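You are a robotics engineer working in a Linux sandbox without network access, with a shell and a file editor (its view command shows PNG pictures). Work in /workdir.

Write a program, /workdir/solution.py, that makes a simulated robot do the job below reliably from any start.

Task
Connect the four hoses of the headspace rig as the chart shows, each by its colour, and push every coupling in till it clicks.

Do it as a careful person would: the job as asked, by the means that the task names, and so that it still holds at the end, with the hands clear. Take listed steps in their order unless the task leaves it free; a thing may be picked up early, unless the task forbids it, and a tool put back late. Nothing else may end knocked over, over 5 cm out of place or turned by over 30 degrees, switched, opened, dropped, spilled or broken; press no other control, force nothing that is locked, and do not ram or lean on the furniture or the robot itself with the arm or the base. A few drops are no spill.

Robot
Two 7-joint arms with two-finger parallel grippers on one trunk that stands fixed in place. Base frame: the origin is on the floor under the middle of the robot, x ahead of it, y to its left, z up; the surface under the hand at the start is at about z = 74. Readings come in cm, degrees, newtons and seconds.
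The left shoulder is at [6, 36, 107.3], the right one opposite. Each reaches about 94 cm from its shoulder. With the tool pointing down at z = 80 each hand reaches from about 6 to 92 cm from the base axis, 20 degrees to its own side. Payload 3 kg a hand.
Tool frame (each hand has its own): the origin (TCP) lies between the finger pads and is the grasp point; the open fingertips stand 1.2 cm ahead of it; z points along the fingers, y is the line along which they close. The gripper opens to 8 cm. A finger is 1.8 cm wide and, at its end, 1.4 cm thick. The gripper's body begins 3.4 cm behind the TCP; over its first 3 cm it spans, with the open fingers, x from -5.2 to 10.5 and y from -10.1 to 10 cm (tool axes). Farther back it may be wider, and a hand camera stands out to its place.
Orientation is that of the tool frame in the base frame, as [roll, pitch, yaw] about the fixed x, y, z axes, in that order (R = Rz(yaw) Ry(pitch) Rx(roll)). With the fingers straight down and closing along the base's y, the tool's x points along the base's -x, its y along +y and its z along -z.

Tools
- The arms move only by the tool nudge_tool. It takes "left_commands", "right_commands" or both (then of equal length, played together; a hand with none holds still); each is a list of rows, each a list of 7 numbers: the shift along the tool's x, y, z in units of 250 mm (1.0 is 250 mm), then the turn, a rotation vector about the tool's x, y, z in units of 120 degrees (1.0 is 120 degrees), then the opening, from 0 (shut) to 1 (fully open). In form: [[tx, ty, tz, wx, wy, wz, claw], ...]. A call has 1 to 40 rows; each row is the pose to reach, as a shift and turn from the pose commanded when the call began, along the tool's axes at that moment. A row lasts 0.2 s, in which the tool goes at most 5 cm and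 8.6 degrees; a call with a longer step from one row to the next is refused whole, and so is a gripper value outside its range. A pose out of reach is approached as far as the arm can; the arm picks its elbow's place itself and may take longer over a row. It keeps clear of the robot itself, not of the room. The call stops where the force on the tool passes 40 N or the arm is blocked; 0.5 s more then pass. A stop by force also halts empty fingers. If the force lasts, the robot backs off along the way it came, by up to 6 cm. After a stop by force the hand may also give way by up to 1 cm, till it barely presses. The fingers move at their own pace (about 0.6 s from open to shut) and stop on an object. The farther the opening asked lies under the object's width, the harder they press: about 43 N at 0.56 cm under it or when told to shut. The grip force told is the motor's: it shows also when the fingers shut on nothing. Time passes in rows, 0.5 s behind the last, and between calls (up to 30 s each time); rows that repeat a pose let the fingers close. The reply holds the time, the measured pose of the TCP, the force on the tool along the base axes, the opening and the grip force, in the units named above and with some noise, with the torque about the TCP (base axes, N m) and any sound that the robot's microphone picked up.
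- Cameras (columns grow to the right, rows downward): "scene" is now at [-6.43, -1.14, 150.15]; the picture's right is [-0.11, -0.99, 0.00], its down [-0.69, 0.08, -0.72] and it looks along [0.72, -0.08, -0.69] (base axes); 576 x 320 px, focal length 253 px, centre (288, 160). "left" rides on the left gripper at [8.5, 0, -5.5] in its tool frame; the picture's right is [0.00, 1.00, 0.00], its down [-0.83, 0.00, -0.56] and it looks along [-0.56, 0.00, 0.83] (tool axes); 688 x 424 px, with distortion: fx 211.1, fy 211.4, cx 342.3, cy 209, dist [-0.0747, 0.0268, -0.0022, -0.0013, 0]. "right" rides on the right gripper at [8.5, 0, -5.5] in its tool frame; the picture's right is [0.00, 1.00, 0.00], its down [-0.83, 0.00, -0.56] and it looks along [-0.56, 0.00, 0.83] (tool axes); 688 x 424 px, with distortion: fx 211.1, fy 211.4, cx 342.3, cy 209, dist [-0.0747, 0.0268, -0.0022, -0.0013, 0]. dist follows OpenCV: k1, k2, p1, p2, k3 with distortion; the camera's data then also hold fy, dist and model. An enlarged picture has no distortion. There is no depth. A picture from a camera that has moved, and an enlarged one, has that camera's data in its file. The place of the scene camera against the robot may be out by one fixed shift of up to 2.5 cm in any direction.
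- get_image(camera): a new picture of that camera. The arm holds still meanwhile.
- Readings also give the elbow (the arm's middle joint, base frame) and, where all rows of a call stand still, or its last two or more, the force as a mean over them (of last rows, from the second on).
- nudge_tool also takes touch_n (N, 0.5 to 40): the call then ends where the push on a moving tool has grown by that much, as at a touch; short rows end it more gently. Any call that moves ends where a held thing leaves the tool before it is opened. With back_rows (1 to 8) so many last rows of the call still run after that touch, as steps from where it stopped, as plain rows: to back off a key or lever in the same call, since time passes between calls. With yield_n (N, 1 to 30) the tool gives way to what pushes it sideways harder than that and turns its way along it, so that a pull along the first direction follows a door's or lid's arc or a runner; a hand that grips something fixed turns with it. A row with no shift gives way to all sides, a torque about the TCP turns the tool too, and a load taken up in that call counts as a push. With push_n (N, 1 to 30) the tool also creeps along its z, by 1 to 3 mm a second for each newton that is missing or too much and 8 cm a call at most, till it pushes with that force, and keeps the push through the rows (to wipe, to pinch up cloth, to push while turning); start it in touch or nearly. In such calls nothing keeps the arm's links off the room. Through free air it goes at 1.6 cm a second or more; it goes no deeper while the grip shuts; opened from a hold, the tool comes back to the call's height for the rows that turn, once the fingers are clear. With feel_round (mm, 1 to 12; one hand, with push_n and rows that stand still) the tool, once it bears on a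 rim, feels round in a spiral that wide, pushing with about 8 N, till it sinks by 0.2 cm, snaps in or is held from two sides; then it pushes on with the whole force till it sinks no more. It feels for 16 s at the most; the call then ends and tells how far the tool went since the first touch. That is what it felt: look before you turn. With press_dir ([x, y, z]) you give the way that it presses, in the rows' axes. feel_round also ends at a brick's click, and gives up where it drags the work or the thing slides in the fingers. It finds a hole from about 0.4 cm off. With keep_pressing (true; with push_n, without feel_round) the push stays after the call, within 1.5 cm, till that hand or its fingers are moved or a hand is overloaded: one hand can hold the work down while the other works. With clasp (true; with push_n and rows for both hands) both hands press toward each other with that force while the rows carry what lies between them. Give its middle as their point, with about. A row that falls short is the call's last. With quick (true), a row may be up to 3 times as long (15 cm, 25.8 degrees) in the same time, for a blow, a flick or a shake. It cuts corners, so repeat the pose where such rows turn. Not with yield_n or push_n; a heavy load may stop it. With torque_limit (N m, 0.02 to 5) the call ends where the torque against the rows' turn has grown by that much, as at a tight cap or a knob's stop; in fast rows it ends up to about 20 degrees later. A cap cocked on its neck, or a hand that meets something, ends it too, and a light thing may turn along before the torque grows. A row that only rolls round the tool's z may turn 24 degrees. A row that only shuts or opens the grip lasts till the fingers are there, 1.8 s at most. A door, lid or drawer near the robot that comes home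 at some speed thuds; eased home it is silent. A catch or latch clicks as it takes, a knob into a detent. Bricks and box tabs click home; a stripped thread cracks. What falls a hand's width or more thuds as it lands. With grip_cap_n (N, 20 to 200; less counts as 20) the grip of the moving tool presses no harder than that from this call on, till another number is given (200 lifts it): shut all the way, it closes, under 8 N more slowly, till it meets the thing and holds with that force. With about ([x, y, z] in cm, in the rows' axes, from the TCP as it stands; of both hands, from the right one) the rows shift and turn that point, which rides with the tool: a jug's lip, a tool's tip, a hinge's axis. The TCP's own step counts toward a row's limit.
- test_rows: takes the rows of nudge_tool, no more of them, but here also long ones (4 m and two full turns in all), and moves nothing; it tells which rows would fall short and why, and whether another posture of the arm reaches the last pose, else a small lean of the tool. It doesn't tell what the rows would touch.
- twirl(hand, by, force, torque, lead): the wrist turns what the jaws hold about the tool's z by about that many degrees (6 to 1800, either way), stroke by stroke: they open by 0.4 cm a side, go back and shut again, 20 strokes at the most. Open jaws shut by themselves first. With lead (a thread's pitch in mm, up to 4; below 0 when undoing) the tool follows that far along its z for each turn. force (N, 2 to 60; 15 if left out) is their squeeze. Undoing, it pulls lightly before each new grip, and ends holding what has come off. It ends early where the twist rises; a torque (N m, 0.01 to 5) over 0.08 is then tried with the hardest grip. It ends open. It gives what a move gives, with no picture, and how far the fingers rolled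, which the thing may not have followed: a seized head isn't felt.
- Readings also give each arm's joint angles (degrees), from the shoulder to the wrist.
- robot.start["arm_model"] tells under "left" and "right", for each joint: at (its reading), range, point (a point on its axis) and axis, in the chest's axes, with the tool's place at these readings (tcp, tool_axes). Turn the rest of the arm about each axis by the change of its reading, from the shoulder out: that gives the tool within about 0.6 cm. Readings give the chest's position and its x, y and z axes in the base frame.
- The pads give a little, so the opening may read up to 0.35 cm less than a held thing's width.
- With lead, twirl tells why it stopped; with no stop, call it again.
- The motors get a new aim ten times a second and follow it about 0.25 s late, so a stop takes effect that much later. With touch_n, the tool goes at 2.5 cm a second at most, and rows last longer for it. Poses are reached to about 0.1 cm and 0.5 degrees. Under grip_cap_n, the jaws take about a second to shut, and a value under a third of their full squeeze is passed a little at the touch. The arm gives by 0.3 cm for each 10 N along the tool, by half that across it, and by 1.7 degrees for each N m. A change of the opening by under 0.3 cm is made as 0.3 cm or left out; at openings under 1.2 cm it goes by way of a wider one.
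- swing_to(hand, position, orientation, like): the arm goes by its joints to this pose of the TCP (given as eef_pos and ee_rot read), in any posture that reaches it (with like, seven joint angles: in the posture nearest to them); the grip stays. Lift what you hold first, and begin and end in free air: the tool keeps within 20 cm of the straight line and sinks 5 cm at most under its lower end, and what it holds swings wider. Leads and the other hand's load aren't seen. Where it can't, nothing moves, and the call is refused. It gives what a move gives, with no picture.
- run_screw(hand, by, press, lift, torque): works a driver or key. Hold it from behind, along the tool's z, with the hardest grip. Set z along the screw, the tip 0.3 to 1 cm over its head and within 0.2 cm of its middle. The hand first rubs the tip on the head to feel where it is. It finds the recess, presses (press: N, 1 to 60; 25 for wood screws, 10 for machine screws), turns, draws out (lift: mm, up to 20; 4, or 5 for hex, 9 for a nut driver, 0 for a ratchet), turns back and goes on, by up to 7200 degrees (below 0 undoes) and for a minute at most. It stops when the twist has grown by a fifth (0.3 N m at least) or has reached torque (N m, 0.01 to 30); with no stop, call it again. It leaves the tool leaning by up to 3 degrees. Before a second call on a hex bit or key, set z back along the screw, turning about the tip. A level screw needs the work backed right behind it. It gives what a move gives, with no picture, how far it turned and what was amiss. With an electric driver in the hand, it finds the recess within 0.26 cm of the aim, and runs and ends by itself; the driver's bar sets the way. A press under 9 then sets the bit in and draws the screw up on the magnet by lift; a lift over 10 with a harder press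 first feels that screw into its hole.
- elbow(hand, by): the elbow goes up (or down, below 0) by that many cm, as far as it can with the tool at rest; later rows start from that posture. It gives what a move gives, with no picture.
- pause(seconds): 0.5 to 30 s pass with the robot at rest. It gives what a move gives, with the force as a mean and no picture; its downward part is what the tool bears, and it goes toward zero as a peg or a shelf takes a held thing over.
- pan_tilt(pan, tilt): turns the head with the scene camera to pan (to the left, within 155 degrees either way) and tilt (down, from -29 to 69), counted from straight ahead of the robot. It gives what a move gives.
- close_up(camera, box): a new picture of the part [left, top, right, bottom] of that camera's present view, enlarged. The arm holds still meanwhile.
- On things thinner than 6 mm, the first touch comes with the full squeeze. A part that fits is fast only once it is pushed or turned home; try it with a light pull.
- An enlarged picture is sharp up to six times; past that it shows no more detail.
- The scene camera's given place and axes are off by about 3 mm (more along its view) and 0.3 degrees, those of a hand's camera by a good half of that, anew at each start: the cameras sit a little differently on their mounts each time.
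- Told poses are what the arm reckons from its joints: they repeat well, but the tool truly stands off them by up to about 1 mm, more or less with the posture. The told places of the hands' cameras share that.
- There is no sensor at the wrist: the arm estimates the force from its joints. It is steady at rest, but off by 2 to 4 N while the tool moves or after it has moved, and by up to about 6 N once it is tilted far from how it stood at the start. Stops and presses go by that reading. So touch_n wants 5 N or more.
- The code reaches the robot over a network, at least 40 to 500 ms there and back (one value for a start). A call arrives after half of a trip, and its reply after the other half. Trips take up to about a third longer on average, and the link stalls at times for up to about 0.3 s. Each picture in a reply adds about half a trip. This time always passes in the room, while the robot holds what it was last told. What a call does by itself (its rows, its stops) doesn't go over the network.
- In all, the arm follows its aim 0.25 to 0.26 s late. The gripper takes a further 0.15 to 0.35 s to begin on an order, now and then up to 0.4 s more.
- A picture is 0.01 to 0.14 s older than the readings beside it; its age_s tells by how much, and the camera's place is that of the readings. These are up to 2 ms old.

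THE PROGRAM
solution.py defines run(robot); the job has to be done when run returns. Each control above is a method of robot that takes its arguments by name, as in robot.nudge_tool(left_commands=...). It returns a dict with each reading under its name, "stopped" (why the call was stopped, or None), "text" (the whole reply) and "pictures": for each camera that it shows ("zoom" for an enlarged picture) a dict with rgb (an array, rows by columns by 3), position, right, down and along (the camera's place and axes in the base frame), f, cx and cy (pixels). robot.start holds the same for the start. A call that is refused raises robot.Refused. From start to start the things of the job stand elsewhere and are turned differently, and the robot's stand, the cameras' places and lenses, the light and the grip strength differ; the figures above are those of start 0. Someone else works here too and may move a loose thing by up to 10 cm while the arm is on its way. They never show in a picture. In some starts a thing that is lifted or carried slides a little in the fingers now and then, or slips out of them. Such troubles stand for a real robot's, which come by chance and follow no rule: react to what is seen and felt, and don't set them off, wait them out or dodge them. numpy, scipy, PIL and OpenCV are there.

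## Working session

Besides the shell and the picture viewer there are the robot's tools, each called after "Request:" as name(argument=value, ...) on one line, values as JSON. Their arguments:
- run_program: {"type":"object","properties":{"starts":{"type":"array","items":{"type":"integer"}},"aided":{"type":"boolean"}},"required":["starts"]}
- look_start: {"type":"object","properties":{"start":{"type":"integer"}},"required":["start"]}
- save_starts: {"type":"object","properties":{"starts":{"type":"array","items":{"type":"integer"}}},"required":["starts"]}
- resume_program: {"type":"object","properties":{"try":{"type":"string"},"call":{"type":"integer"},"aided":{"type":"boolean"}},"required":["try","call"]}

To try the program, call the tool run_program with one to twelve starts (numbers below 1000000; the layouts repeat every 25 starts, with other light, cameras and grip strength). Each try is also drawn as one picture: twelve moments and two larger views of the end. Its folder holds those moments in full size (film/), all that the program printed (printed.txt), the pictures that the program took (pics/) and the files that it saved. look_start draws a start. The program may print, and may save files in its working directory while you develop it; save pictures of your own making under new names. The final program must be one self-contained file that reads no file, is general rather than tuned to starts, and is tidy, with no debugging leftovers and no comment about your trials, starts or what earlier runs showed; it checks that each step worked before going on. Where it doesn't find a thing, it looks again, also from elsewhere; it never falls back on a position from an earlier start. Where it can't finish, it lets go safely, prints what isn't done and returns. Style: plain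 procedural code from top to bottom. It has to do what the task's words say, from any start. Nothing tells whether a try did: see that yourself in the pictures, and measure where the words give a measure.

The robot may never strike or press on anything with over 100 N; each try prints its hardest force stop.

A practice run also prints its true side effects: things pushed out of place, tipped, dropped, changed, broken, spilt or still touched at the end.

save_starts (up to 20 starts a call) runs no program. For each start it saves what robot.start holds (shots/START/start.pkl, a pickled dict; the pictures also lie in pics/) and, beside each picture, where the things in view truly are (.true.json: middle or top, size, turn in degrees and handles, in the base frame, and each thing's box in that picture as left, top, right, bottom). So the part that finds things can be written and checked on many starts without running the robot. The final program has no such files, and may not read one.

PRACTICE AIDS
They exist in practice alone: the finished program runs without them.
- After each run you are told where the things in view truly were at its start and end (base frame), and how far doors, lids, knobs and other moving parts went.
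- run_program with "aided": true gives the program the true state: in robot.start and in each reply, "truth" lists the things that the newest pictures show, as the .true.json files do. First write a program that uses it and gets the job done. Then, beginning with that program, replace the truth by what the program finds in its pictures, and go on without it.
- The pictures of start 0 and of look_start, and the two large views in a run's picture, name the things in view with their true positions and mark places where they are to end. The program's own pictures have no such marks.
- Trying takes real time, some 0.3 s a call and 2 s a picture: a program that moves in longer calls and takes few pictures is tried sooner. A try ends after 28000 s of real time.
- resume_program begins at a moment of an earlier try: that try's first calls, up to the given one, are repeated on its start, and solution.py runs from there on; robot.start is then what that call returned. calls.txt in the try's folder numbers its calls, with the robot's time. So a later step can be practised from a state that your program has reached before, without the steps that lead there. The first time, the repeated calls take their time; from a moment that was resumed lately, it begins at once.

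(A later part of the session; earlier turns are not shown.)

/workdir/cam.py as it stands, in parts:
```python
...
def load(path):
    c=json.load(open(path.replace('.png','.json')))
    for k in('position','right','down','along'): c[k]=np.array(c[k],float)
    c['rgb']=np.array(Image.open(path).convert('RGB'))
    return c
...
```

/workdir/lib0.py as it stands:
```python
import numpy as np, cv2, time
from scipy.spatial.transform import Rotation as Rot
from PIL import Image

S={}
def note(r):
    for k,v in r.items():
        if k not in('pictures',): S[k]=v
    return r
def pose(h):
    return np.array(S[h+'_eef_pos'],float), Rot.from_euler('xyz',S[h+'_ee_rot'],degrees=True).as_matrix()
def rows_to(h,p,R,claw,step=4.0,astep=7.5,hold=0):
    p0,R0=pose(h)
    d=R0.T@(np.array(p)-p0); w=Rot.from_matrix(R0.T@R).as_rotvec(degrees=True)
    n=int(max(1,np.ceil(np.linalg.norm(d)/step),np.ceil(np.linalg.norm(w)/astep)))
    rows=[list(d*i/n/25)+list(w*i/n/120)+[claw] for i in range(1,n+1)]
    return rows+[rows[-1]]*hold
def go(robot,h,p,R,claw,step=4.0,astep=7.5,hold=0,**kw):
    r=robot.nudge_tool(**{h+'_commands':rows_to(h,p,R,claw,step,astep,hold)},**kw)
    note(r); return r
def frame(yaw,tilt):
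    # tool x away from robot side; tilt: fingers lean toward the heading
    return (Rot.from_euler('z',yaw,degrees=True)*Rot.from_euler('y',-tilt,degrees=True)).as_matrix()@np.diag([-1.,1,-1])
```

View /workdir/tmp/m.png

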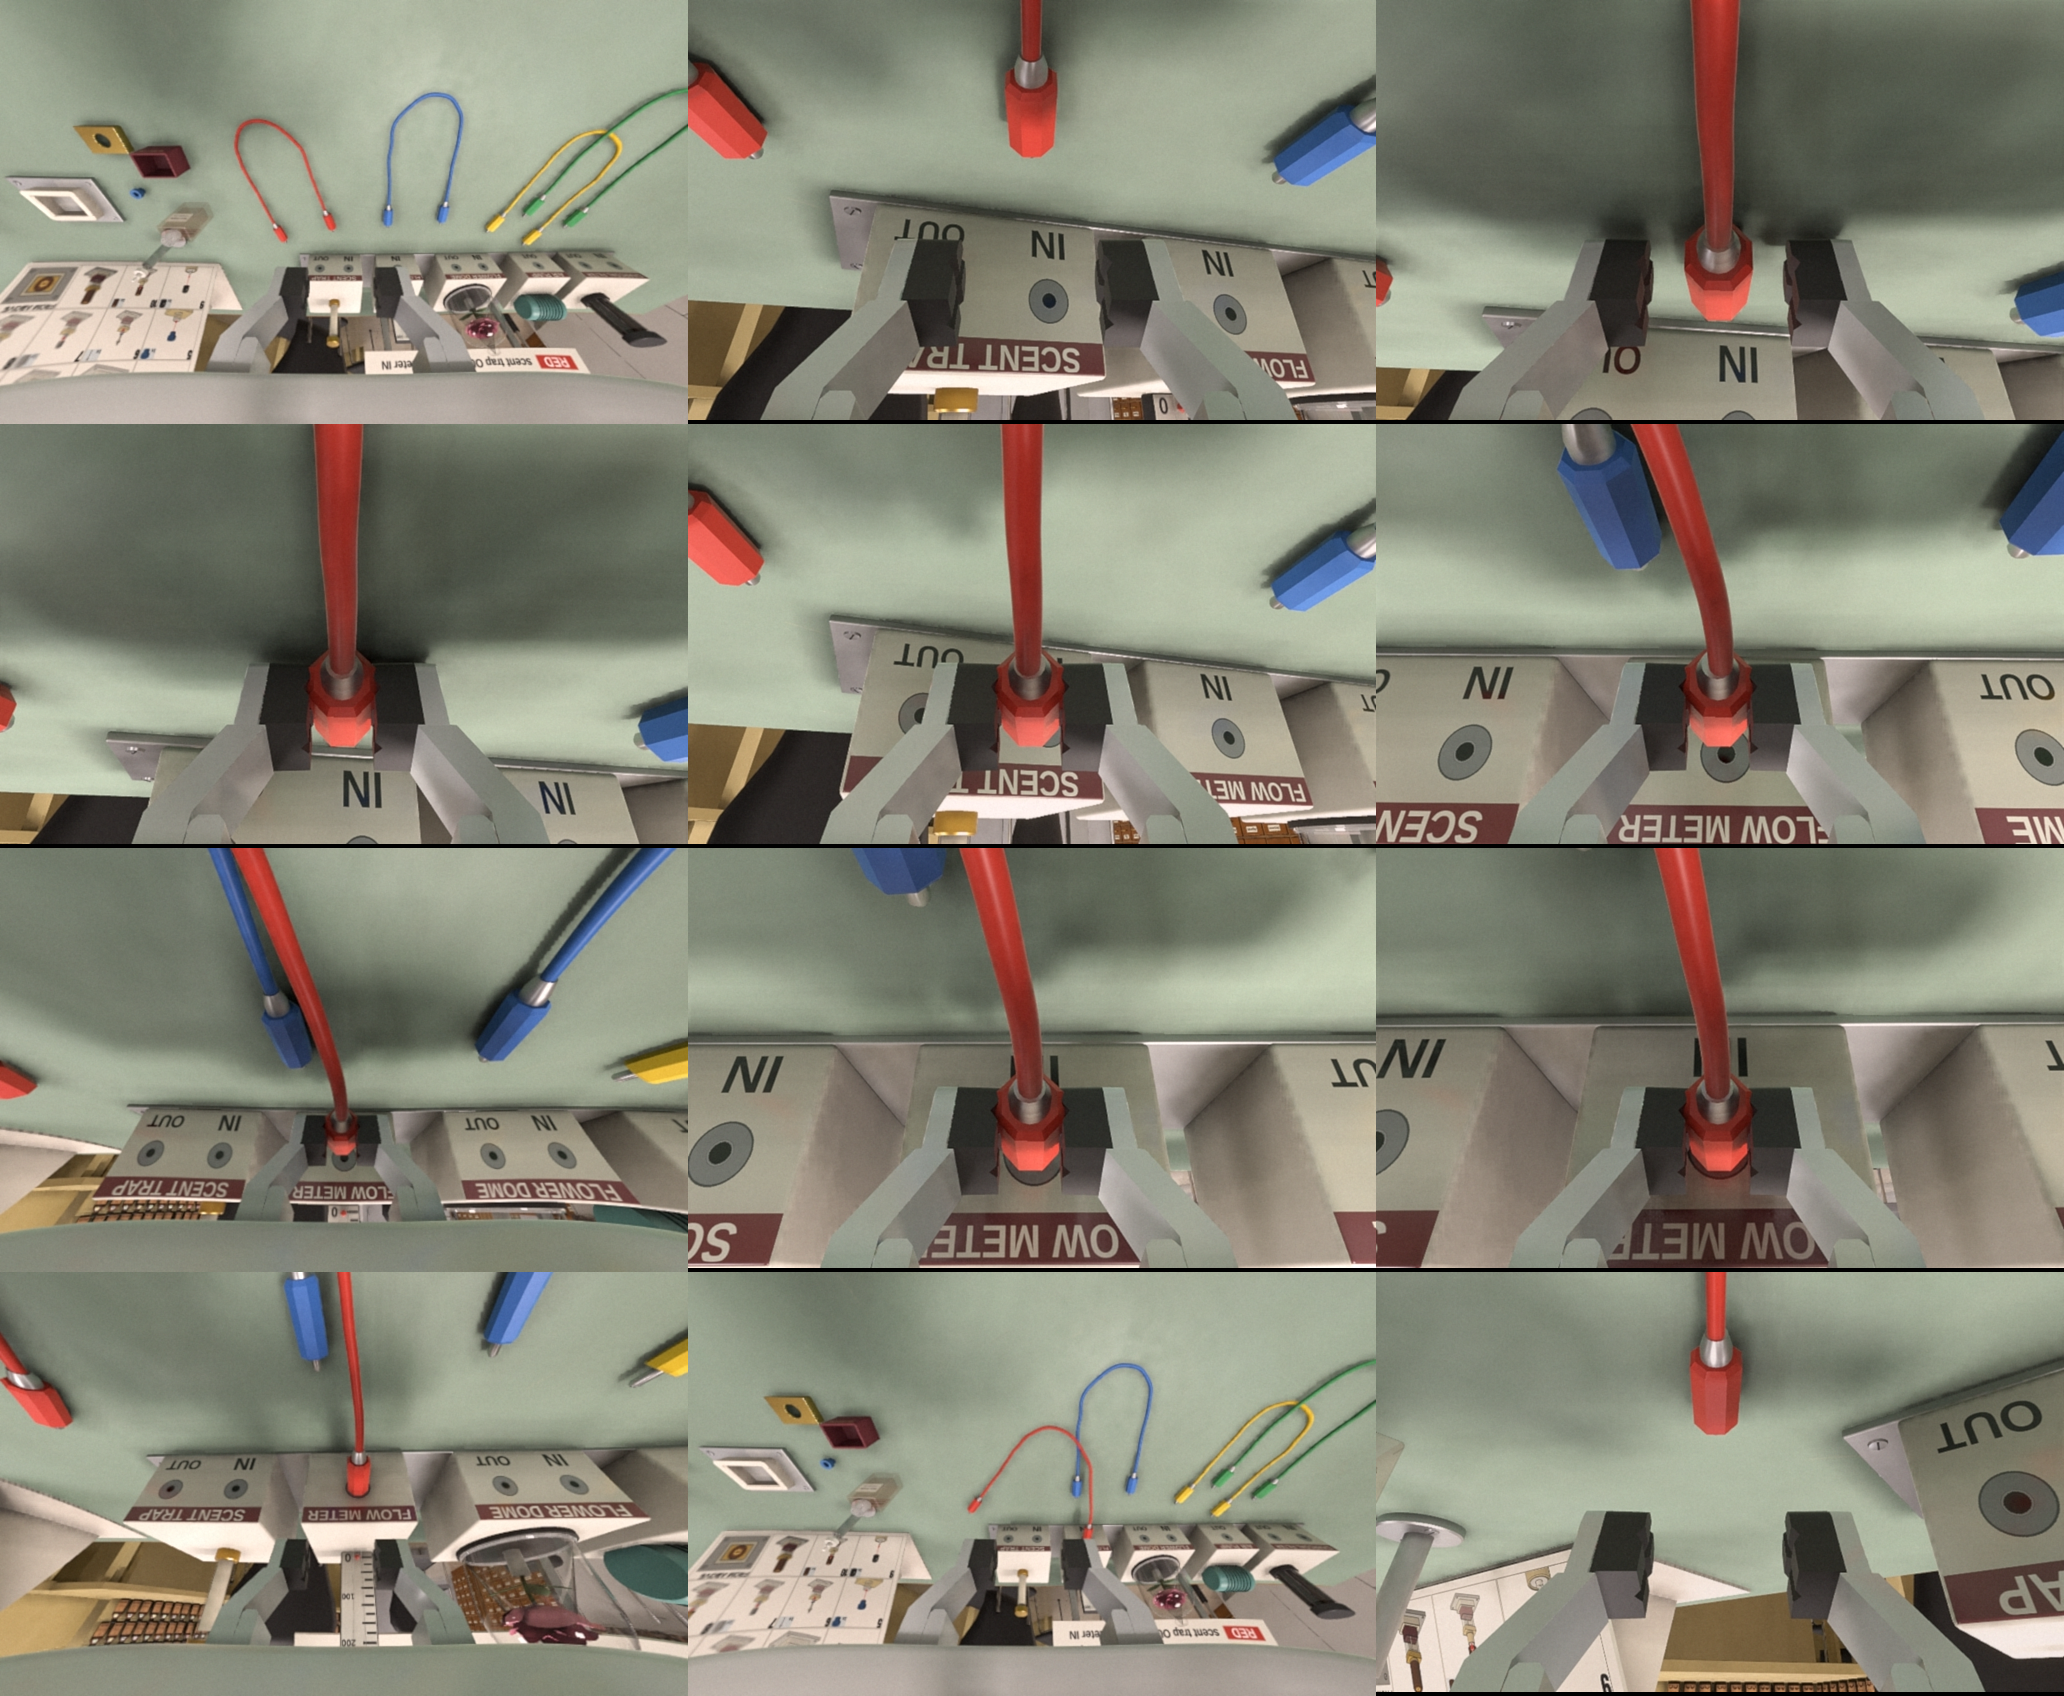

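```bash
cd /workdir; cat lib0.py > solution.py; cat >> solution.py <<'EOF'
import json
def run(robot):
    note(robot.start)
    out=[]
    for h,o,sg in(('left','right',1),('right','left',-1)):
        go(robot,o,[42,-48*sg,105],frame(0,0),1)
        go(robot,h,[58,12*sg,98],frame(0,0),1)
        for x in (55,70):
            for y in (-30,-15,0,20,45):
                for yaw in (-150,-120,-90,-60,-30,0,30,60,90,120,150):
                    rows=rows_to(h,[x,y*sg,76],frame(yaw*sg,20),1,step=10,astep=30)
                    r=robot.test_rows(**{h+'_commands':rows})
                    out.append((h,x,y,yaw,{k:v for k,v in r.items() if k!='pictures'}))
    json.dump(out,open('out.json','w'))
EOF
```

```text
(no output)
```

Request:
run_program(starts=[0])

```text
start 0: the program ran to its end; ended at 25 s after 224 calls; force stops 0; side effects: none; picture: runs/006_start0/film.png
truly, at the start (base frame, cm): blue hose middle [53.9, -17.5, 74.4]; blue hose coupling middle [65.3, -11.7, 74.7], turned -86.0 degrees; blue hose coupling middle [66.0, -21.7, 74.7], turned -86.0 degrees; green hose middle [53.9, 13.4, 74.5]; green hose coupling middle [66.6, 14.7, 74.7], turned -107.0 degrees; green hose coupling middle [63.9, 5.0, 74.7], turned -109.0 degrees; yellow hose middle [58.3, 8.1, 74.4]; yellow hose coupling middle [71.2, 8.6, 74.7], turned -111.0 degrees; yellow hose coupling middle [67.6, -0.7, 74.7], turned -111.0 degrees; red hose middle [57.2, -40.6, 74.4]; red hose coupling middle [67.1, -32.3, 74.7], turned -73.0 degrees; red hose coupling middle [70.1, -41.8, 74.7], turned -73.0 degrees; square flacon middle [65.0, -56.5, 78.5], turned -90.0 degrees
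truly, at the end (base frame, cm): blue hose middle [53.9, -17.5, 74.4]; blue hose coupling middle [65.3, -11.7, 74.7], turned -86.0 degrees; blue hose coupling middle [66.0, -21.7, 74.7], turned -86.0 degrees; green hose middle [53.9, 13.4, 74.5]; green hose coupling middle [66.6, 14.7, 74.7], turned -107.0 degrees; green hose coupling middle [63.9, 5.0, 74.7], turned -109.0 degrees; yellow hose middle [58.3, 8.1, 74.4]; yellow hose coupling middle [71.2, 8.6, 74.7], turned -111.0 degrees; yellow hose coupling middle [67.6, -0.7, 74.7], turned -111.0 degrees; red hose middle [57.2, -40.6, 74.4]; red hose coupling middle [67.1, -32.3, 74.7], turned -73.0 degrees; red hose coupling middle [70.1, -41.8, 74.7], turned -73.0 degrees
```

```bash
cd /workdir; python3 -c "
import json,glob,re,collections
o=json.load(open(sorted(glob.glob('runs/*/out.json'))[-1]))
print(o[0]); print(o[5])
C=collections.OrderedDict()
for e in o: C.setdefault(re.sub(r'[-0-9.]+','#',e[4]['text'])[:400],e)
for k,e in list(C.items())[:10]: print(e[:4],e[4]['text'][:500])
"
```

```text
['left', 55, -30, -150, {'stopped': None, 'text': 'left hand would fall short: row 6 (row 6: the arm is stretched; short by 4.0 cm and 12.0 degrees; no clear posture reaches the last pose from here)', 'left hand would fall short': 'row 6 (row 6: the arm is stretched; short by 4.0 cm and 12.0 degrees; no clear posture reaches the last pose from here)'}]
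['left', 55, -30, 0, {'stopped': None, 'text': 'every row is in reach', 'every row is in reach': ''}]
['left', 55, -30, -150] left hand would fall short: row 6 (row 6: the arm is stretched; short by 4.0 cm and 12.0 degrees; no clear posture reaches the last pose from here)
['left', 55, -30, -120] every row is in reach
['left', 55, -30, 30] left hand would fall short: row 5 (row 5: the arm is stretched; short by 2.5 cm and 2.0 degrees; no clear posture reaches the last pose from here; it does with the tool turned by [-24.0, -14.0, -10.0] degrees about the base axes)
['left', 55, -30, 90] left hand would fall short: row 5 (row 5: joint 7 at its end (1 is at the shoulder); short by 9.2 cm and 17.0 degrees; no clear posture reaches the last pose from here)
['left', 55, -30, 120] left hand would fall short: row 4, 5 (row 4: joint 7 at its end (1 is at the shoulder); short by 3.6 cm and 9.0 degrees; no clear posture reaches the last pose from here)
['left', 55, -30, 150] left hand would fall short: row 4, 5, 6 (row 4: joint 7 at its end (1 is at the shoulder); short by 1.2 cm and 4.0 degrees; no clear posture reaches the last pose from here)
['left', 55, -15, 120] left hand would fall short: row 5 (row 5: joint 2, 7 at its end (1 is at the shoulder); short by 5.3 cm and 18.0 degrees; another posture of the arm reaches the last pose)
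['left', 55, -15, 150] left hand would fall short: row 5, 6 (row 5: joint 2, 7 at its end (1 is at the shoulder); short by 3.7 cm and 16.0 degrees; another posture of the arm reaches the last pose)
['left', 70, -30, -150] left hand would fall short: row 5, 6 (row 5: the arm is stretched; short by 6.4 cm and 20.0 degrees; no clear posture reaches the last pose from here)
['left', 70, 0, 120] left hand would fall short: row 5 (row 5: joint 7 at its end (1 is at the shoulder); short by 2.7 cm and 12.0 degrees; another posture of the arm reaches the last pose)
```

```bash
cd /workdir; python3 -c "
import json,glob,re,collections
o=json.load(open(sorted(glob.glob('runs/*/out.json'))[-1]))
print('yaw (mirrored for right) -150..150')
for i in range(0,len(o),11):
    print(o[i][:3],' '.join('#' if 'every' in e[4]['text'] else ('p' if 'another posture' in e[4]['text'] else '.') for e in o[i:i+11]))
"
```

```text
yaw (mirrored for right) -150..150
['left', 55, -30] . # # # # # . . . . .
['left', 55, -15] # # # # # # # # # p p
['left', 55, 0] # # # # # # # # # p p
['left', 55, 20] # # # # # # # # # # p
['left', 55, 45] # # # # # # # # # # #
['left', 70, -30] . . . . . . . . . . .
['left', 70, -15] . . # # # # # . . . .
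['left', 70, 0] # # # # # # # # # p .
['left', 70, 20] # # # # # # # # # # p
['left', 70, 45] # # # # # # # # # # #
['right', 55, -30] . # # # # # . . . . .
['right', 55, -15] # # # # # # # # # p p
['right', 55, 0] # # # # # # # # # p p
['right', 55, 20] # # # # # # # # # # p
['right', 55, 45] # # # # # # # # # # #
['right', 70, -30] . . . . . . . . . . .
['right', 70, -15] . . # # # # # . . . .
['right', 70, 0] # # # # # # # # # p .
['right', 70, 20] # # # # # # # # # # p
['right', 70, 45] # # # # # # # # # # #
```

```bash
cd /workdir; cat > lib1.py <<'EOF'
import numpy as np, cv2, time, json, pickle
from scipy.spatial.transform import Rotation as Rot

NOW={}; AIM={}; GRIP={}; ANG={}
LOG=open('log.txt','w')
def log(*a): print(*a,file=LOG,flush=True)
def frame(yaw,tilt):
    return (Rot.from_euler('z',yaw,degrees=True)*Rot.from_euler('y',-tilt,degrees=True)).as_matrix()@np.diag([-1.,1,-1])
def pose(h):
    return np.array(NOW[h+'_eef_pos'],float), Rot.from_euler('xyz',NOW[h+'_ee_rot'],degrees=True).as_matrix()
def begin(robot):
    NOW.update(robot.start)
    for h in('left','right'):
        AIM[h]=pose(h); GRIP[h]=8.0; ANG[h]=(0.,0.)
def resync(h,k=1.0):
    (p,R),(q,Q)=AIM[h],pose(h)
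    AIM[h]=(p+k*(q-p),R@Rot.from_rotvec(k*Rot.from_matrix(R.T@Q).as_rotvec()).as_matrix())
def path(h,ways,step,turn):
    p,(yaw,tilt)=AIM[h][0],ANG[h]; out=[]
    for q,y,t in ways:
        q=np.array(q,float)
        n=int(max(1,np.ceil(np.linalg.norm(q-p)/step-1e-6),np.ceil(np.hypot(y-yaw,t-tilt)/turn)))
        out+=[(p+(q-p)*i/n,yaw+(y-yaw)*i/n,tilt+(t-tilt)*i/n) for i in range(1,n+1)]
        p,yaw,tilt=q,y,t
    return out
def rows_of(h,pts,grip):
    p0,R0=AIM[h]
    return [[*map(float,R0.T@(p-p0)/25),*map(float,Rot.from_matrix(R0.T@frame(y,t)).as_rotvec(degrees=True)/120),grip/8] for p,y,t in pts]
def move(robot,h,ways,grip=None,step=3.5,turn=7.0,hold=0,free=True,**kw):
    if grip is not None: GRIP[h]=grip
    pts=path(h,ways,step,turn); pts+=pts[-1:]*hold
    while pts:
        n=1
        while n<min(40,len(pts)) and abs(pts[n][1]-ANG[h][0])<150: n+=1
        part,pts=pts[:n],pts[n:]
        r=robot.nudge_tool(**{h+'_commands':rows_of(h,part,GRIP[h])},**kw); NOW.update(r)
        p,y,t=part[-1]
        AIM[h]=(p,frame(y,t)); ANG[h]=(y,t)
        if r['stopped']:
            resync(h); R=pose(h)[1]
            yy=np.degrees(np.arctan2(-R[0,1],R[1,1])); ANG[h]=(y+(yy-y+180)%360-180,np.degrees(np.arcsin(-R[2,0])))
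            return r
    if free: resync(h,0.5)
    return r
def brief(tag,r,h):
    extra=[l for l in r['text'].split('\n') if not l.startswith(('left_','right_','chest','head','t:','left j','right j'))]
    log(tag,r['t'],r[h+'_eef_pos'],r[h+'_ee_rot'],'F',r[h+'_wrist_force'],'w',r[h+'_width'],r['stopped'],extra)
EOF
cat lib1.py > solution.py; cat >> solution.py <<'EOF'
def run(robot):
    begin(robot); D={}
    def snap(tag,cam,box=None):
        r=robot.get_image(camera=cam) if box is None else robot.close_up(camera=cam,box=box)
        D[tag]=dict(r['pictures'][cam if box is None else 'zoom'],truth=r.get('truth'))
    for h,s in(('left',1),('right',-1)):
        move(robot,h,[([54,20*s-2,96],0,25)],8)
    for h in('left','right'):
        snap('A'+h,h)
        snap('Az1'+h,h,[20,110,364,322]); snap('Az2'+h,h,[324,110,668,322])
    for h,s in(('left',1),('right',-1)):
        move(robot,h,[([62,20*s-2,102],0,0)],8)
    for h in('left','right'):
        snap('B'+h,h)
    for h,s in(('left',1),('right',-1)):
        move(robot,h,[([45,45*s,100],0,0)],8)
    NOW.update(robot.pan_tilt(pan=-3,tilt=33))
    snap('S','scene'); snap('Sz','scene',[208,75,368,164])
    pickle.dump(D,open('D.pkl','wb'))
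EOF
```

```text
(no output)
```

Request:
run_program(starts=[0,2,5,6,9,12,28,32], aided=true)

```text
start 0: the program ran to its end; ended at 14 s after 17 calls; force stops 0; side effects: none; picture: runs/007_start0/film.png
truly, at the start (base frame, cm): blue hose middle [53.9, -17.5, 74.4]; blue hose coupling middle [65.3, -11.7, 74.7], turned -86.0 degrees; blue hose coupling middle [66.0, -21.7, 74.7], turned -86.0 degrees; green hose middle [53.9, 13.4, 74.5]; green hose coupling middle [66.6, 14.7, 74.7], turned -107.0 degrees; green hose coupling middle [63.9, 5.0, 74.7], turned -109.0 degrees; yellow hose middle [58.3, 8.1, 74.4]; yellow hose coupling middle [71.2, 8.6, 74.7], turned -111.0 degrees; yellow hose coupling middle [67.6, -0.7, 74.7], turned -111.0 degrees; red hose middle [57.2, -40.6, 74.4]; red hose coupling middle [67.1, -32.3, 74.7], turned -73.0 degrees; red hose coupling middle [70.1, -41.8, 74.7], turned -73.0 degrees; square flacon middle [65.0, -56.5, 78.5], turned -90.0 degrees
truly, at the end (base frame, cm): blue hose middle [53.9, -17.5, 74.4]; blue hose coupling middle [65.3, -11.7, 74.7], turned -86.0 degrees; blue hose coupling middle [66.0, -21.7, 74.7], turned -86.0 degrees; green hose middle [53.9, 13.4, 74.5]; green hose coupling middle [66.6, 14.7, 74.7], turned -107.0 degrees; green hose coupling middle [63.9, 5.0, 74.7], turned -109.0 degrees; yellow hose middle [58.3, 8.1, 74.4]; yellow hose coupling middle [71.2, 8.6, 74.7], turned -111.0 degrees; yellow hose coupling middle [67.6, -0.7, 74.7], turned -111.0 degrees; red hose middle [57.2, -40.6, 74.4]; red hose coupling middle [67.1, -32.3, 74.7], turned -73.0 degrees; red hose coupling middle [70.1, -41.8, 74.7], turned -73.0 degrees; leather sleeve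 middle [55.0, -57.5, 75.8], turned -90.0 degrees; square flacon middle [65.0, -56.5, 78.5], turned -90.0 degrees; gold shoulder plate middle [52.0, -65.5, 74.6], turned -90.0 degrees; blue neck insert middle [61.0, -65.5, 74.7], turned -90.0 degrees

start 2: the program ran to its end; ended at 20 s after 17 calls; force stops 0; side effects: none; picture: runs/007_start2/film.png
truly, at the start (base frame, cm): blue hose middle [52.7, -17.9, 74.4]; blue hose coupling middle [65.5, -19.3, 74.7], turned -119.0 degrees; blue hose coupling middle [60.6, -28.1, 74.7], turned -119.0 degrees; green hose middle [58.3, 14.5, 74.4]; green hose coupling middle [71.0, 16.1, 74.7], turned -105.0 degrees; green hose coupling middle [68.3, 6.5, 74.7], turned -105.0 degrees; yellow hose middle [52.2, -1.0, 74.4]; yellow hose coupling middle [65.0, -1.9, 74.7], turned -117.0 degrees; yellow hose coupling middle [60.5, -10.8, 74.7], turned -117.0 degrees; red hose middle [46.2, -32.8, 74.4]; red hose coupling middle [58.9, -34.7, 74.7], turned -121.0 degrees; red hose coupling middle [53.7, -43.2, 74.7], turned -121.0 degrees
truly, at the end (base frame, cm): blue hose middle [52.7, -17.9, 74.4]; blue hose coupling middle [65.5, -19.3, 74.7], turned -119.0 degrees; blue hose coupling middle [60.6, -28.1, 74.7], turned -119.0 degrees; green hose middle [58.3, 14.5, 74.4]; green hose coupling middle [71.0, 16.1, 74.7], turned -105.0 degrees; green hose coupling middle [68.3, 6.5, 74.7], turned -105.0 degrees; yellow hose middle [52.2, -1.0, 74.4]; yellow hose coupling middle [65.0, -1.9, 74.7], turned -117.0 degrees; yellow hose coupling middle [60.5, -10.8, 74.7], turned -117.0 degrees; red hose middle [46.2, -32.8, 74.4]; red hose coupling middle [58.9, -34.7, 74.7], turned -121.0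 degrees; red hose coupling middle [53.7, -43.2, 74.7], turned -121.0 degrees; leather sleeve middle [55.0, -67.5, 75.8], turned -90.0 degrees; square flacon middle [65.0, -66.5, 78.5], turned -90.0 degrees; gold shoulder plate middle [52.0, -75.5, 74.6], turned -90.0 degrees; blue neck insert middle [61.0, -75.5, 74.7], turned -90.0 degrees

start 5: the program ran to its end; ended at 16 s after 17 calls; force stops 0; side effects: none; picture: runs/007_start5/film.png
truly, at the start (base frame, cm): blue hose middle [51.7, -2.7, 74.4]; blue hose coupling middle [63.4, 2.6, 74.7], turned -88.0 degrees; blue hose coupling middle [63.6, -7.4, 74.7], turned -88.0 degrees; green hose middle [55.0, 23.0, 74.4]; green hose coupling middle [67.3, 26.8, 74.7], turned -96.0 degrees; green hose coupling middle [66.2, 16.8, 74.7], turned -96.0 degrees; yellow hose middle [58.7, 2.1, 74.5]; yellow hose coupling middle [70.0, 8.3, 74.7], turned -85.0 degrees; yellow hose coupling middle [70.9, -1.7, 74.7], turned -85.0 degrees; red hose middle [50.5, -31.7, 74.4]; red hose coupling middle [61.7, -25.4, 74.7], turned -83.0 degrees; red hose coupling middle [62.9, -35.3, 74.7], turned -83.0 degrees; square flacon middle [65.0, -56.5, 78.5], turned -90.0 degrees
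truly, at the end (base frame, cm): blue hose middle [51.7, -2.7, 74.4]; blue hose coupling middle [63.4, 2.6, 74.7], turned -88.0 degrees; blue hose coupling middle [63.6, -7.4, 74.7], turned -88.0 degrees; green hose middle [55.0, 23.0, 74.4]; green hose coupling middle [67.3, 26.8, 74.7], turned -96.0 degrees; green hose coupling middle [66.2, 16.8, 74.7], turned -96.0 degrees; yellow hose middle [58.7, 2.1, 74.5]; yellow hose coupling middle [70.0, 8.3, 74.7], turned -85.0 degrees; yellow hose coupling middle [70.9, -1.7, 74.7], turned -85.0 degrees; red hose middle [50.5, -31.7, 74.4]; red hose coupling middle [61.7, -25.4, 74.7], turned -83.0 degrees; red hose coupling middle [62.9, -35.3, 74.7], turned -83.0 degrees; leather sleeve middle [55.0, -57.5, 75.8], turned -90.0 degrees; square flacon middle [65.0, -56.5, 78.5], turned -90.0 degrees; gold shoulder plate middle [52.0, -65.5, 74.6], turned -90.0 degrees; blue neck insert middle [61.0, -65.5, 74.7], turned -90.0 degrees

start 6: the program ran to its end; ended at 18 s after 17 calls; force stops 0; side effects: none; picture: runs/007_start6/film.png
truly, at the start (base frame, cm): blue hose middle [57.3, -22.4, 74.4]; blue hose coupling middle [69.5, -18.2, 74.7], turned -93.0 degrees; blue hose coupling middle [68.9, -28.2, 74.7], turned -93.0 degrees; green hose middle [48.7, 12.9, 74.4]; green hose coupling middle [61.2, 15.9, 74.7], turned -99.0 degrees; green hose coupling middle [59.6, 6.0, 74.7], turned -99.0 degrees; yellow hose middle [53.4, -8.4, 74.4]; yellow hose coupling middle [63.5, -0.4, 74.7], turned -74.0 degrees; yellow hose coupling middle [66.2, -10.0, 74.7], turned -74.0 degrees; red hose middle [52.3, -48.1, 74.4]; red hose coupling middle [61.6, -39.2, 74.7], turned -69.0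 degrees; red hose coupling middle [65.2, -48.5, 74.7], turned -69.0 degrees
truly, at the end (base frame, cm): blue hose middle [57.3, -22.4, 74.4]; blue hose coupling middle [69.5, -18.2, 74.7], turned -93.0 degrees; blue hose coupling middle [68.9, -28.2, 74.7], turned -93.0 degrees; green hose middle [48.7, 12.9, 74.4]; green hose coupling middle [61.2, 15.9, 74.7], turned -99.0 degrees; green hose coupling middle [59.6, 6.0, 74.7], turned -99.0 degrees; yellow hose middle [53.4, -8.4, 74.4]; yellow hose coupling middle [63.5, -0.4, 74.7], turned -74.0 degrees; yellow hose coupling middle [66.2, -10.0, 74.7], turned -74.0 degrees; red hose middle [52.3, -48.1, 74.4]; red hose coupling middle [61.6, -39.2, 74.7], turned -69.0 degrees; red hose coupling middle [65.2, -48.5, 74.7], turned -69.0 degrees; leather sleeve middle [55.0, -67.5, 75.8], turned -90.0 degrees; square flacon middle [65.0, -66.5, 78.5], turned -90.0 degrees; gold shoulder plate middle [52.0, -75.5, 74.6], turned -90.0 degrees; blue neck insert middle [61.0, -75.5, 74.7], turned -90.0 degrees

start 9: the program ran to its end; ended at 16 s after 17 calls; force stops 0; side effects: none; picture: runs/007_start9/film.png
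truly, at the start (base frame, cm): blue hose middle [54.2, -2.5, 74.4]; blue hose coupling middle [66.9, -5.0, 74.7], turned -126.0 degrees; blue hose coupling middle [61.3, -12.9, 74.7], turned -119.0 degrees; green hose middle [54.3, 24.3, 74.4]; green hose coupling middle [66.0, 29.7, 74.7], turned -88.0 degrees; green hose coupling middle [66.3, 19.7, 74.7], turned -88.0 degrees; yellow hose middle [52.6, 0.3, 74.5]; yellow hose coupling middle [60.4, 10.1, 74.7], turned -59.0 degrees; yellow hose coupling middle [64.4, 3.9, 74.8], turned -51.0 degrees; red hose middle [53.0, -22.7, 74.4]; red hose coupling middle [65.7, -24.4, 74.7], turned -120.0 degrees; red hose coupling middle [60.7, -33.1, 74.7], turned -120.0 degrees; square flacon middle [65.0, -51.5, 78.5], turned -90.0 degrees; leather sleeve middle [55.0, -52.5, 75.8], turned -90.0 degrees; dip tube pump middle [72.0, -59.5, 79.8], turned -90.0 degrees
truly, at the end (base frame, cm): blue hose middle [54.2, -2.5, 74.4]; blue hose coupling middle [66.9, -5.0, 74.7], turned -126.0 degrees; blue hose coupling middle [61.3, -12.9, 74.7], turned -119.0 degrees; green hose middle [54.3, 24.3, 74.4]; green hose coupling middle [66.0, 29.7, 74.7], turned -88.0 degrees; green hose coupling middle [66.3, 19.7, 74.7], turned -88.0 degrees; yellow hose middle [52.6, 0.3, 74.5]; yellow hose coupling middle [60.4, 10.1, 74.7], turned -59.0 degrees; yellow hose coupling middle [64.4, 3.9, 74.8], turned -51.0 degrees; red hose middle [53.0, -22.7, 74.4]; red hose coupling middle [65.7, -24.4, 74.7], turned -120.0 degrees; red hose coupling middle [60.7, -33.1, 74.7], turned -120.0 degrees; leather sleeve middle [55.0, -52.5, 75.8], turned -90.0 degrees; gold shoulder plate middle [52.0, -60.5, 74.6], turned -90.0 degrees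; square flacon middle [65.0, -51.5, 78.5], turned -90.0 degrees; blue neck insert middle [61.0, -60.5, 74.7], turned -90.0 degrees

start 12: the program ran to its end; ended at 18 s after 17 calls; force stops 0; side effects: none; picture: runs/007_start12/film.png
truly, at the start (base frame, cm): blue hose middle [54.6, -6.0, 74.5]; blue hose coupling middle [68.3, -5.0, 74.7], turned -106.0 degrees; blue hose coupling middle [63.2, -15.1, 74.8], turned -111.0 degrees; green hose middle [51.0, 5.1, 74.5]; green hose coupling middle [63.8, 5.2, 74.7], turned -113.0 degrees; green hose coupling middle [60.1, -4.3, 74.8], turned -115.0 degrees; yellow hose middle [52.2, -6.5, 74.7]; yellow hose coupling middle [63.3, -0.1, 74.9], turned -79.0 degrees; yellow hose coupling middle [64.3, -8.7, 74.7], turned -78.0 degrees; red hose middle [54.8, -42.6, 74.4]; red hose coupling middle [63.3, -32.9, 74.7], turned -64.0 degrees; red hose coupling middle [67.7, -41.9, 74.7], turned -64.0 degrees
truly, at the end (base frame, cm): blue hose middle [54.6, -6.0, 74.5]; blue hose coupling middle [68.3, -5.0, 74.7], turned -106.0 degrees; blue hose coupling middle [63.2, -15.1, 74.8], turned -111.0 degrees; green hose middle [51.0, 5.1, 74.5]; green hose coupling middle [63.8, 5.2, 74.7], turned -113.0 degrees; green hose coupling middle [60.1, -4.3, 74.8], turned -115.0 degrees; yellow hose middle [52.2, -6.5, 74.7]; yellow hose coupling middle [63.3, -0.1, 74.9], turned -79.0 degrees; yellow hose coupling middle [64.3, -8.7, 74.7], turned -78.0 degrees; red hose middle [54.8, -42.6, 74.4]; red hose coupling middle [63.3, -32.9, 74.7], turned -64.0 degrees; red hose coupling middle [67.7, -41.9, 74.7], turned -64.0 degrees; leather sleeve middle [55.0, -67.5, 75.8], turned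 -90.0 degrees; square flacon middle [65.0, -66.5, 78.5], turned -90.0 degrees; gold shoulder plate middle [52.0, -75.5, 74.6], turned -90.0 degrees; blue neck insert middle [61.0, -75.5, 74.7], turned -90.0 degrees

start 28: the program ran to its end; ended at 16 s after 17 calls; force stops 0; side effects: none; picture: runs/007_start28/film.png
truly, at the start (base frame, cm): blue hose middle [54.1, -4.2, 74.4]; blue hose coupling middle [66.9, -6.3, 74.7], turned -122.0 degrees; blue hose coupling middle [61.7, -14.3, 74.7], turned -120.0 degrees; green hose middle [52.1, 16.0, 74.4]; green hose coupling middle [62.2, 23.9, 74.7], turned -75.0 degrees; green hose coupling middle [64.8, 14.3, 74.7], turned -75.0 degrees; yellow hose middle [54.3, 2.5, 74.6]; yellow hose coupling middle [64.4, 9.8, 74.7], turned -75.0 degrees; yellow hose coupling middle [66.6, 3.1, 74.8], turned -66.0 degrees; red hose middle [58.5, -31.9, 74.4]; red hose coupling middle [70.0, -26.2, 74.7], turned -86.0 degrees; red hose coupling middle [70.7, -36.2, 74.7], turned -86.0 degrees
truly, at the end (base frame, cm): blue hose middle [54.1, -4.2, 74.4]; blue hose coupling middle [66.9, -6.3, 74.7], turned -122.0 degrees; blue hose coupling middle [61.7, -14.3, 74.7], turned -120.0 degrees; green hose middle [52.1, 16.0, 74.4]; green hose coupling middle [62.2, 23.9, 74.7], turned -75.0 degrees; green hose coupling middle [64.8, 14.3, 74.7], turned -75.0 degrees; yellow hose middle [54.3, 2.5, 74.6]; yellow hose coupling middle [64.4, 9.8, 74.7], turned -75.0 degrees; yellow hose coupling middle [66.6, 3.1, 74.8], turned -66.0 degrees; red hose middle [58.5, -31.9, 74.4]; red hose coupling middle [70.0, -26.2, 74.7], turned -86.0 degrees; red hose coupling middle [70.7, -36.2,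 74.7], turned -86.0 degrees; leather sleeve middle [55.0, -57.5, 75.8], turned -90.0 degrees; square flacon middle [65.0, -56.5, 78.5], turned -90.0 degrees; gold shoulder plate middle [52.0, -65.5, 74.6], turned -90.0 degrees; blue neck insert middle [61.0, -65.5, 74.7], turned -90.0 degrees

start 32: the program ran to its end; ended at 15 s after 17 calls; force stops 0; side effects: none; picture: runs/007_start32/film.png
truly, at the start (base frame, cm): blue hose middle [50.7, -14.0, 74.4]; blue hose coupling middle [62.4, -8.7, 74.7], turned -89.0 degrees; blue hose coupling middle [62.6, -18.7, 74.7], turned -89.0 degrees; green hose middle [51.4, 15.5, 74.5]; green hose coupling middle [58.8, 26.1, 74.7], turned -58.0 degrees; green hose coupling middle [64.1, 17.6, 74.8], turned -59.0 degrees; yellow hose middle [55.4, 8.0, 74.5]; yellow hose coupling middle [68.3, 7.7, 74.7], turned -114.0 degrees; yellow hose coupling middle [64.1, -1.4, 74.7], turned -115.0 degrees; red hose middle [49.6, -27.2, 74.4]; red hose coupling middle [62.4, -28.1, 74.7], turned -116.0 degrees; red hose coupling middle [58.0, -37.0, 74.7], turned -116.0 degrees
truly, at the end (base frame, cm): blue hose middle [50.7, -14.0, 74.4]; blue hose coupling middle [62.4, -8.7, 74.7], turned -89.0 degrees; blue hose coupling middle [62.6, -18.7, 74.7], turned -89.0 degrees; green hose middle [51.4, 15.5, 74.5]; green hose coupling middle [58.8, 26.1, 74.7], turned -58.0 degrees; green hose coupling middle [64.1, 17.6, 74.8], turned -59.0 degrees; yellow hose middle [55.4, 8.0, 74.5]; yellow hose coupling middle [68.3, 7.7, 74.7], turned -114.0 degrees; yellow hose coupling middle [64.1, -1.4, 74.7], turned -115.0 degrees; red hose middle [49.6, -27.2, 74.4]; red hose coupling middle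 [62.4, -28.1, 74.7], turned -116.0 degrees; red hose coupling middle [58.0, -37.0, 74.7], turned -116.0 degrees; leather sleeve middle [55.0, -57.5, 75.8], turned -90.0 degrees; square flacon middle [65.0, -56.5, 78.5], turned -90.0 degrees; gold shoulder plate middle [52.0, -65.5, 74.6], turned -90.0 degrees; blue neck insert middle [61.0, -65.5, 74.7], turned -90.0 degrees
```

```bash
cd /workdir; ls runs; python3 -c "
import pickle,glob,numpy as np
from PIL import Image
fs=sorted(glob.glob('runs/*/D.pkl'))
M=Image.new('RGB',(688*2+576,424*2))
for i,f in enumerate([fs[2],fs[3]]):
    D=pickle.load(open(f,'rb'))
    M.paste(Image.fromarray(D['Aleft' if i else 'Az1left']['rgb']),(0,424*i));M.paste(Image.fromarray(D['Bright']['rgb']),(688,424*i));M.paste(Image.fromarray(D['Sz' if i else 'S']['rgb']),(1376,424*i))
M.save('tmp/m.png')
"
```

```text
002_start1
003_start0
004_start0
005_start0
006_start0
007_start0
007_start12
007_start2
007_start28
007_start32
007_start5
007_start6
007_start9
```

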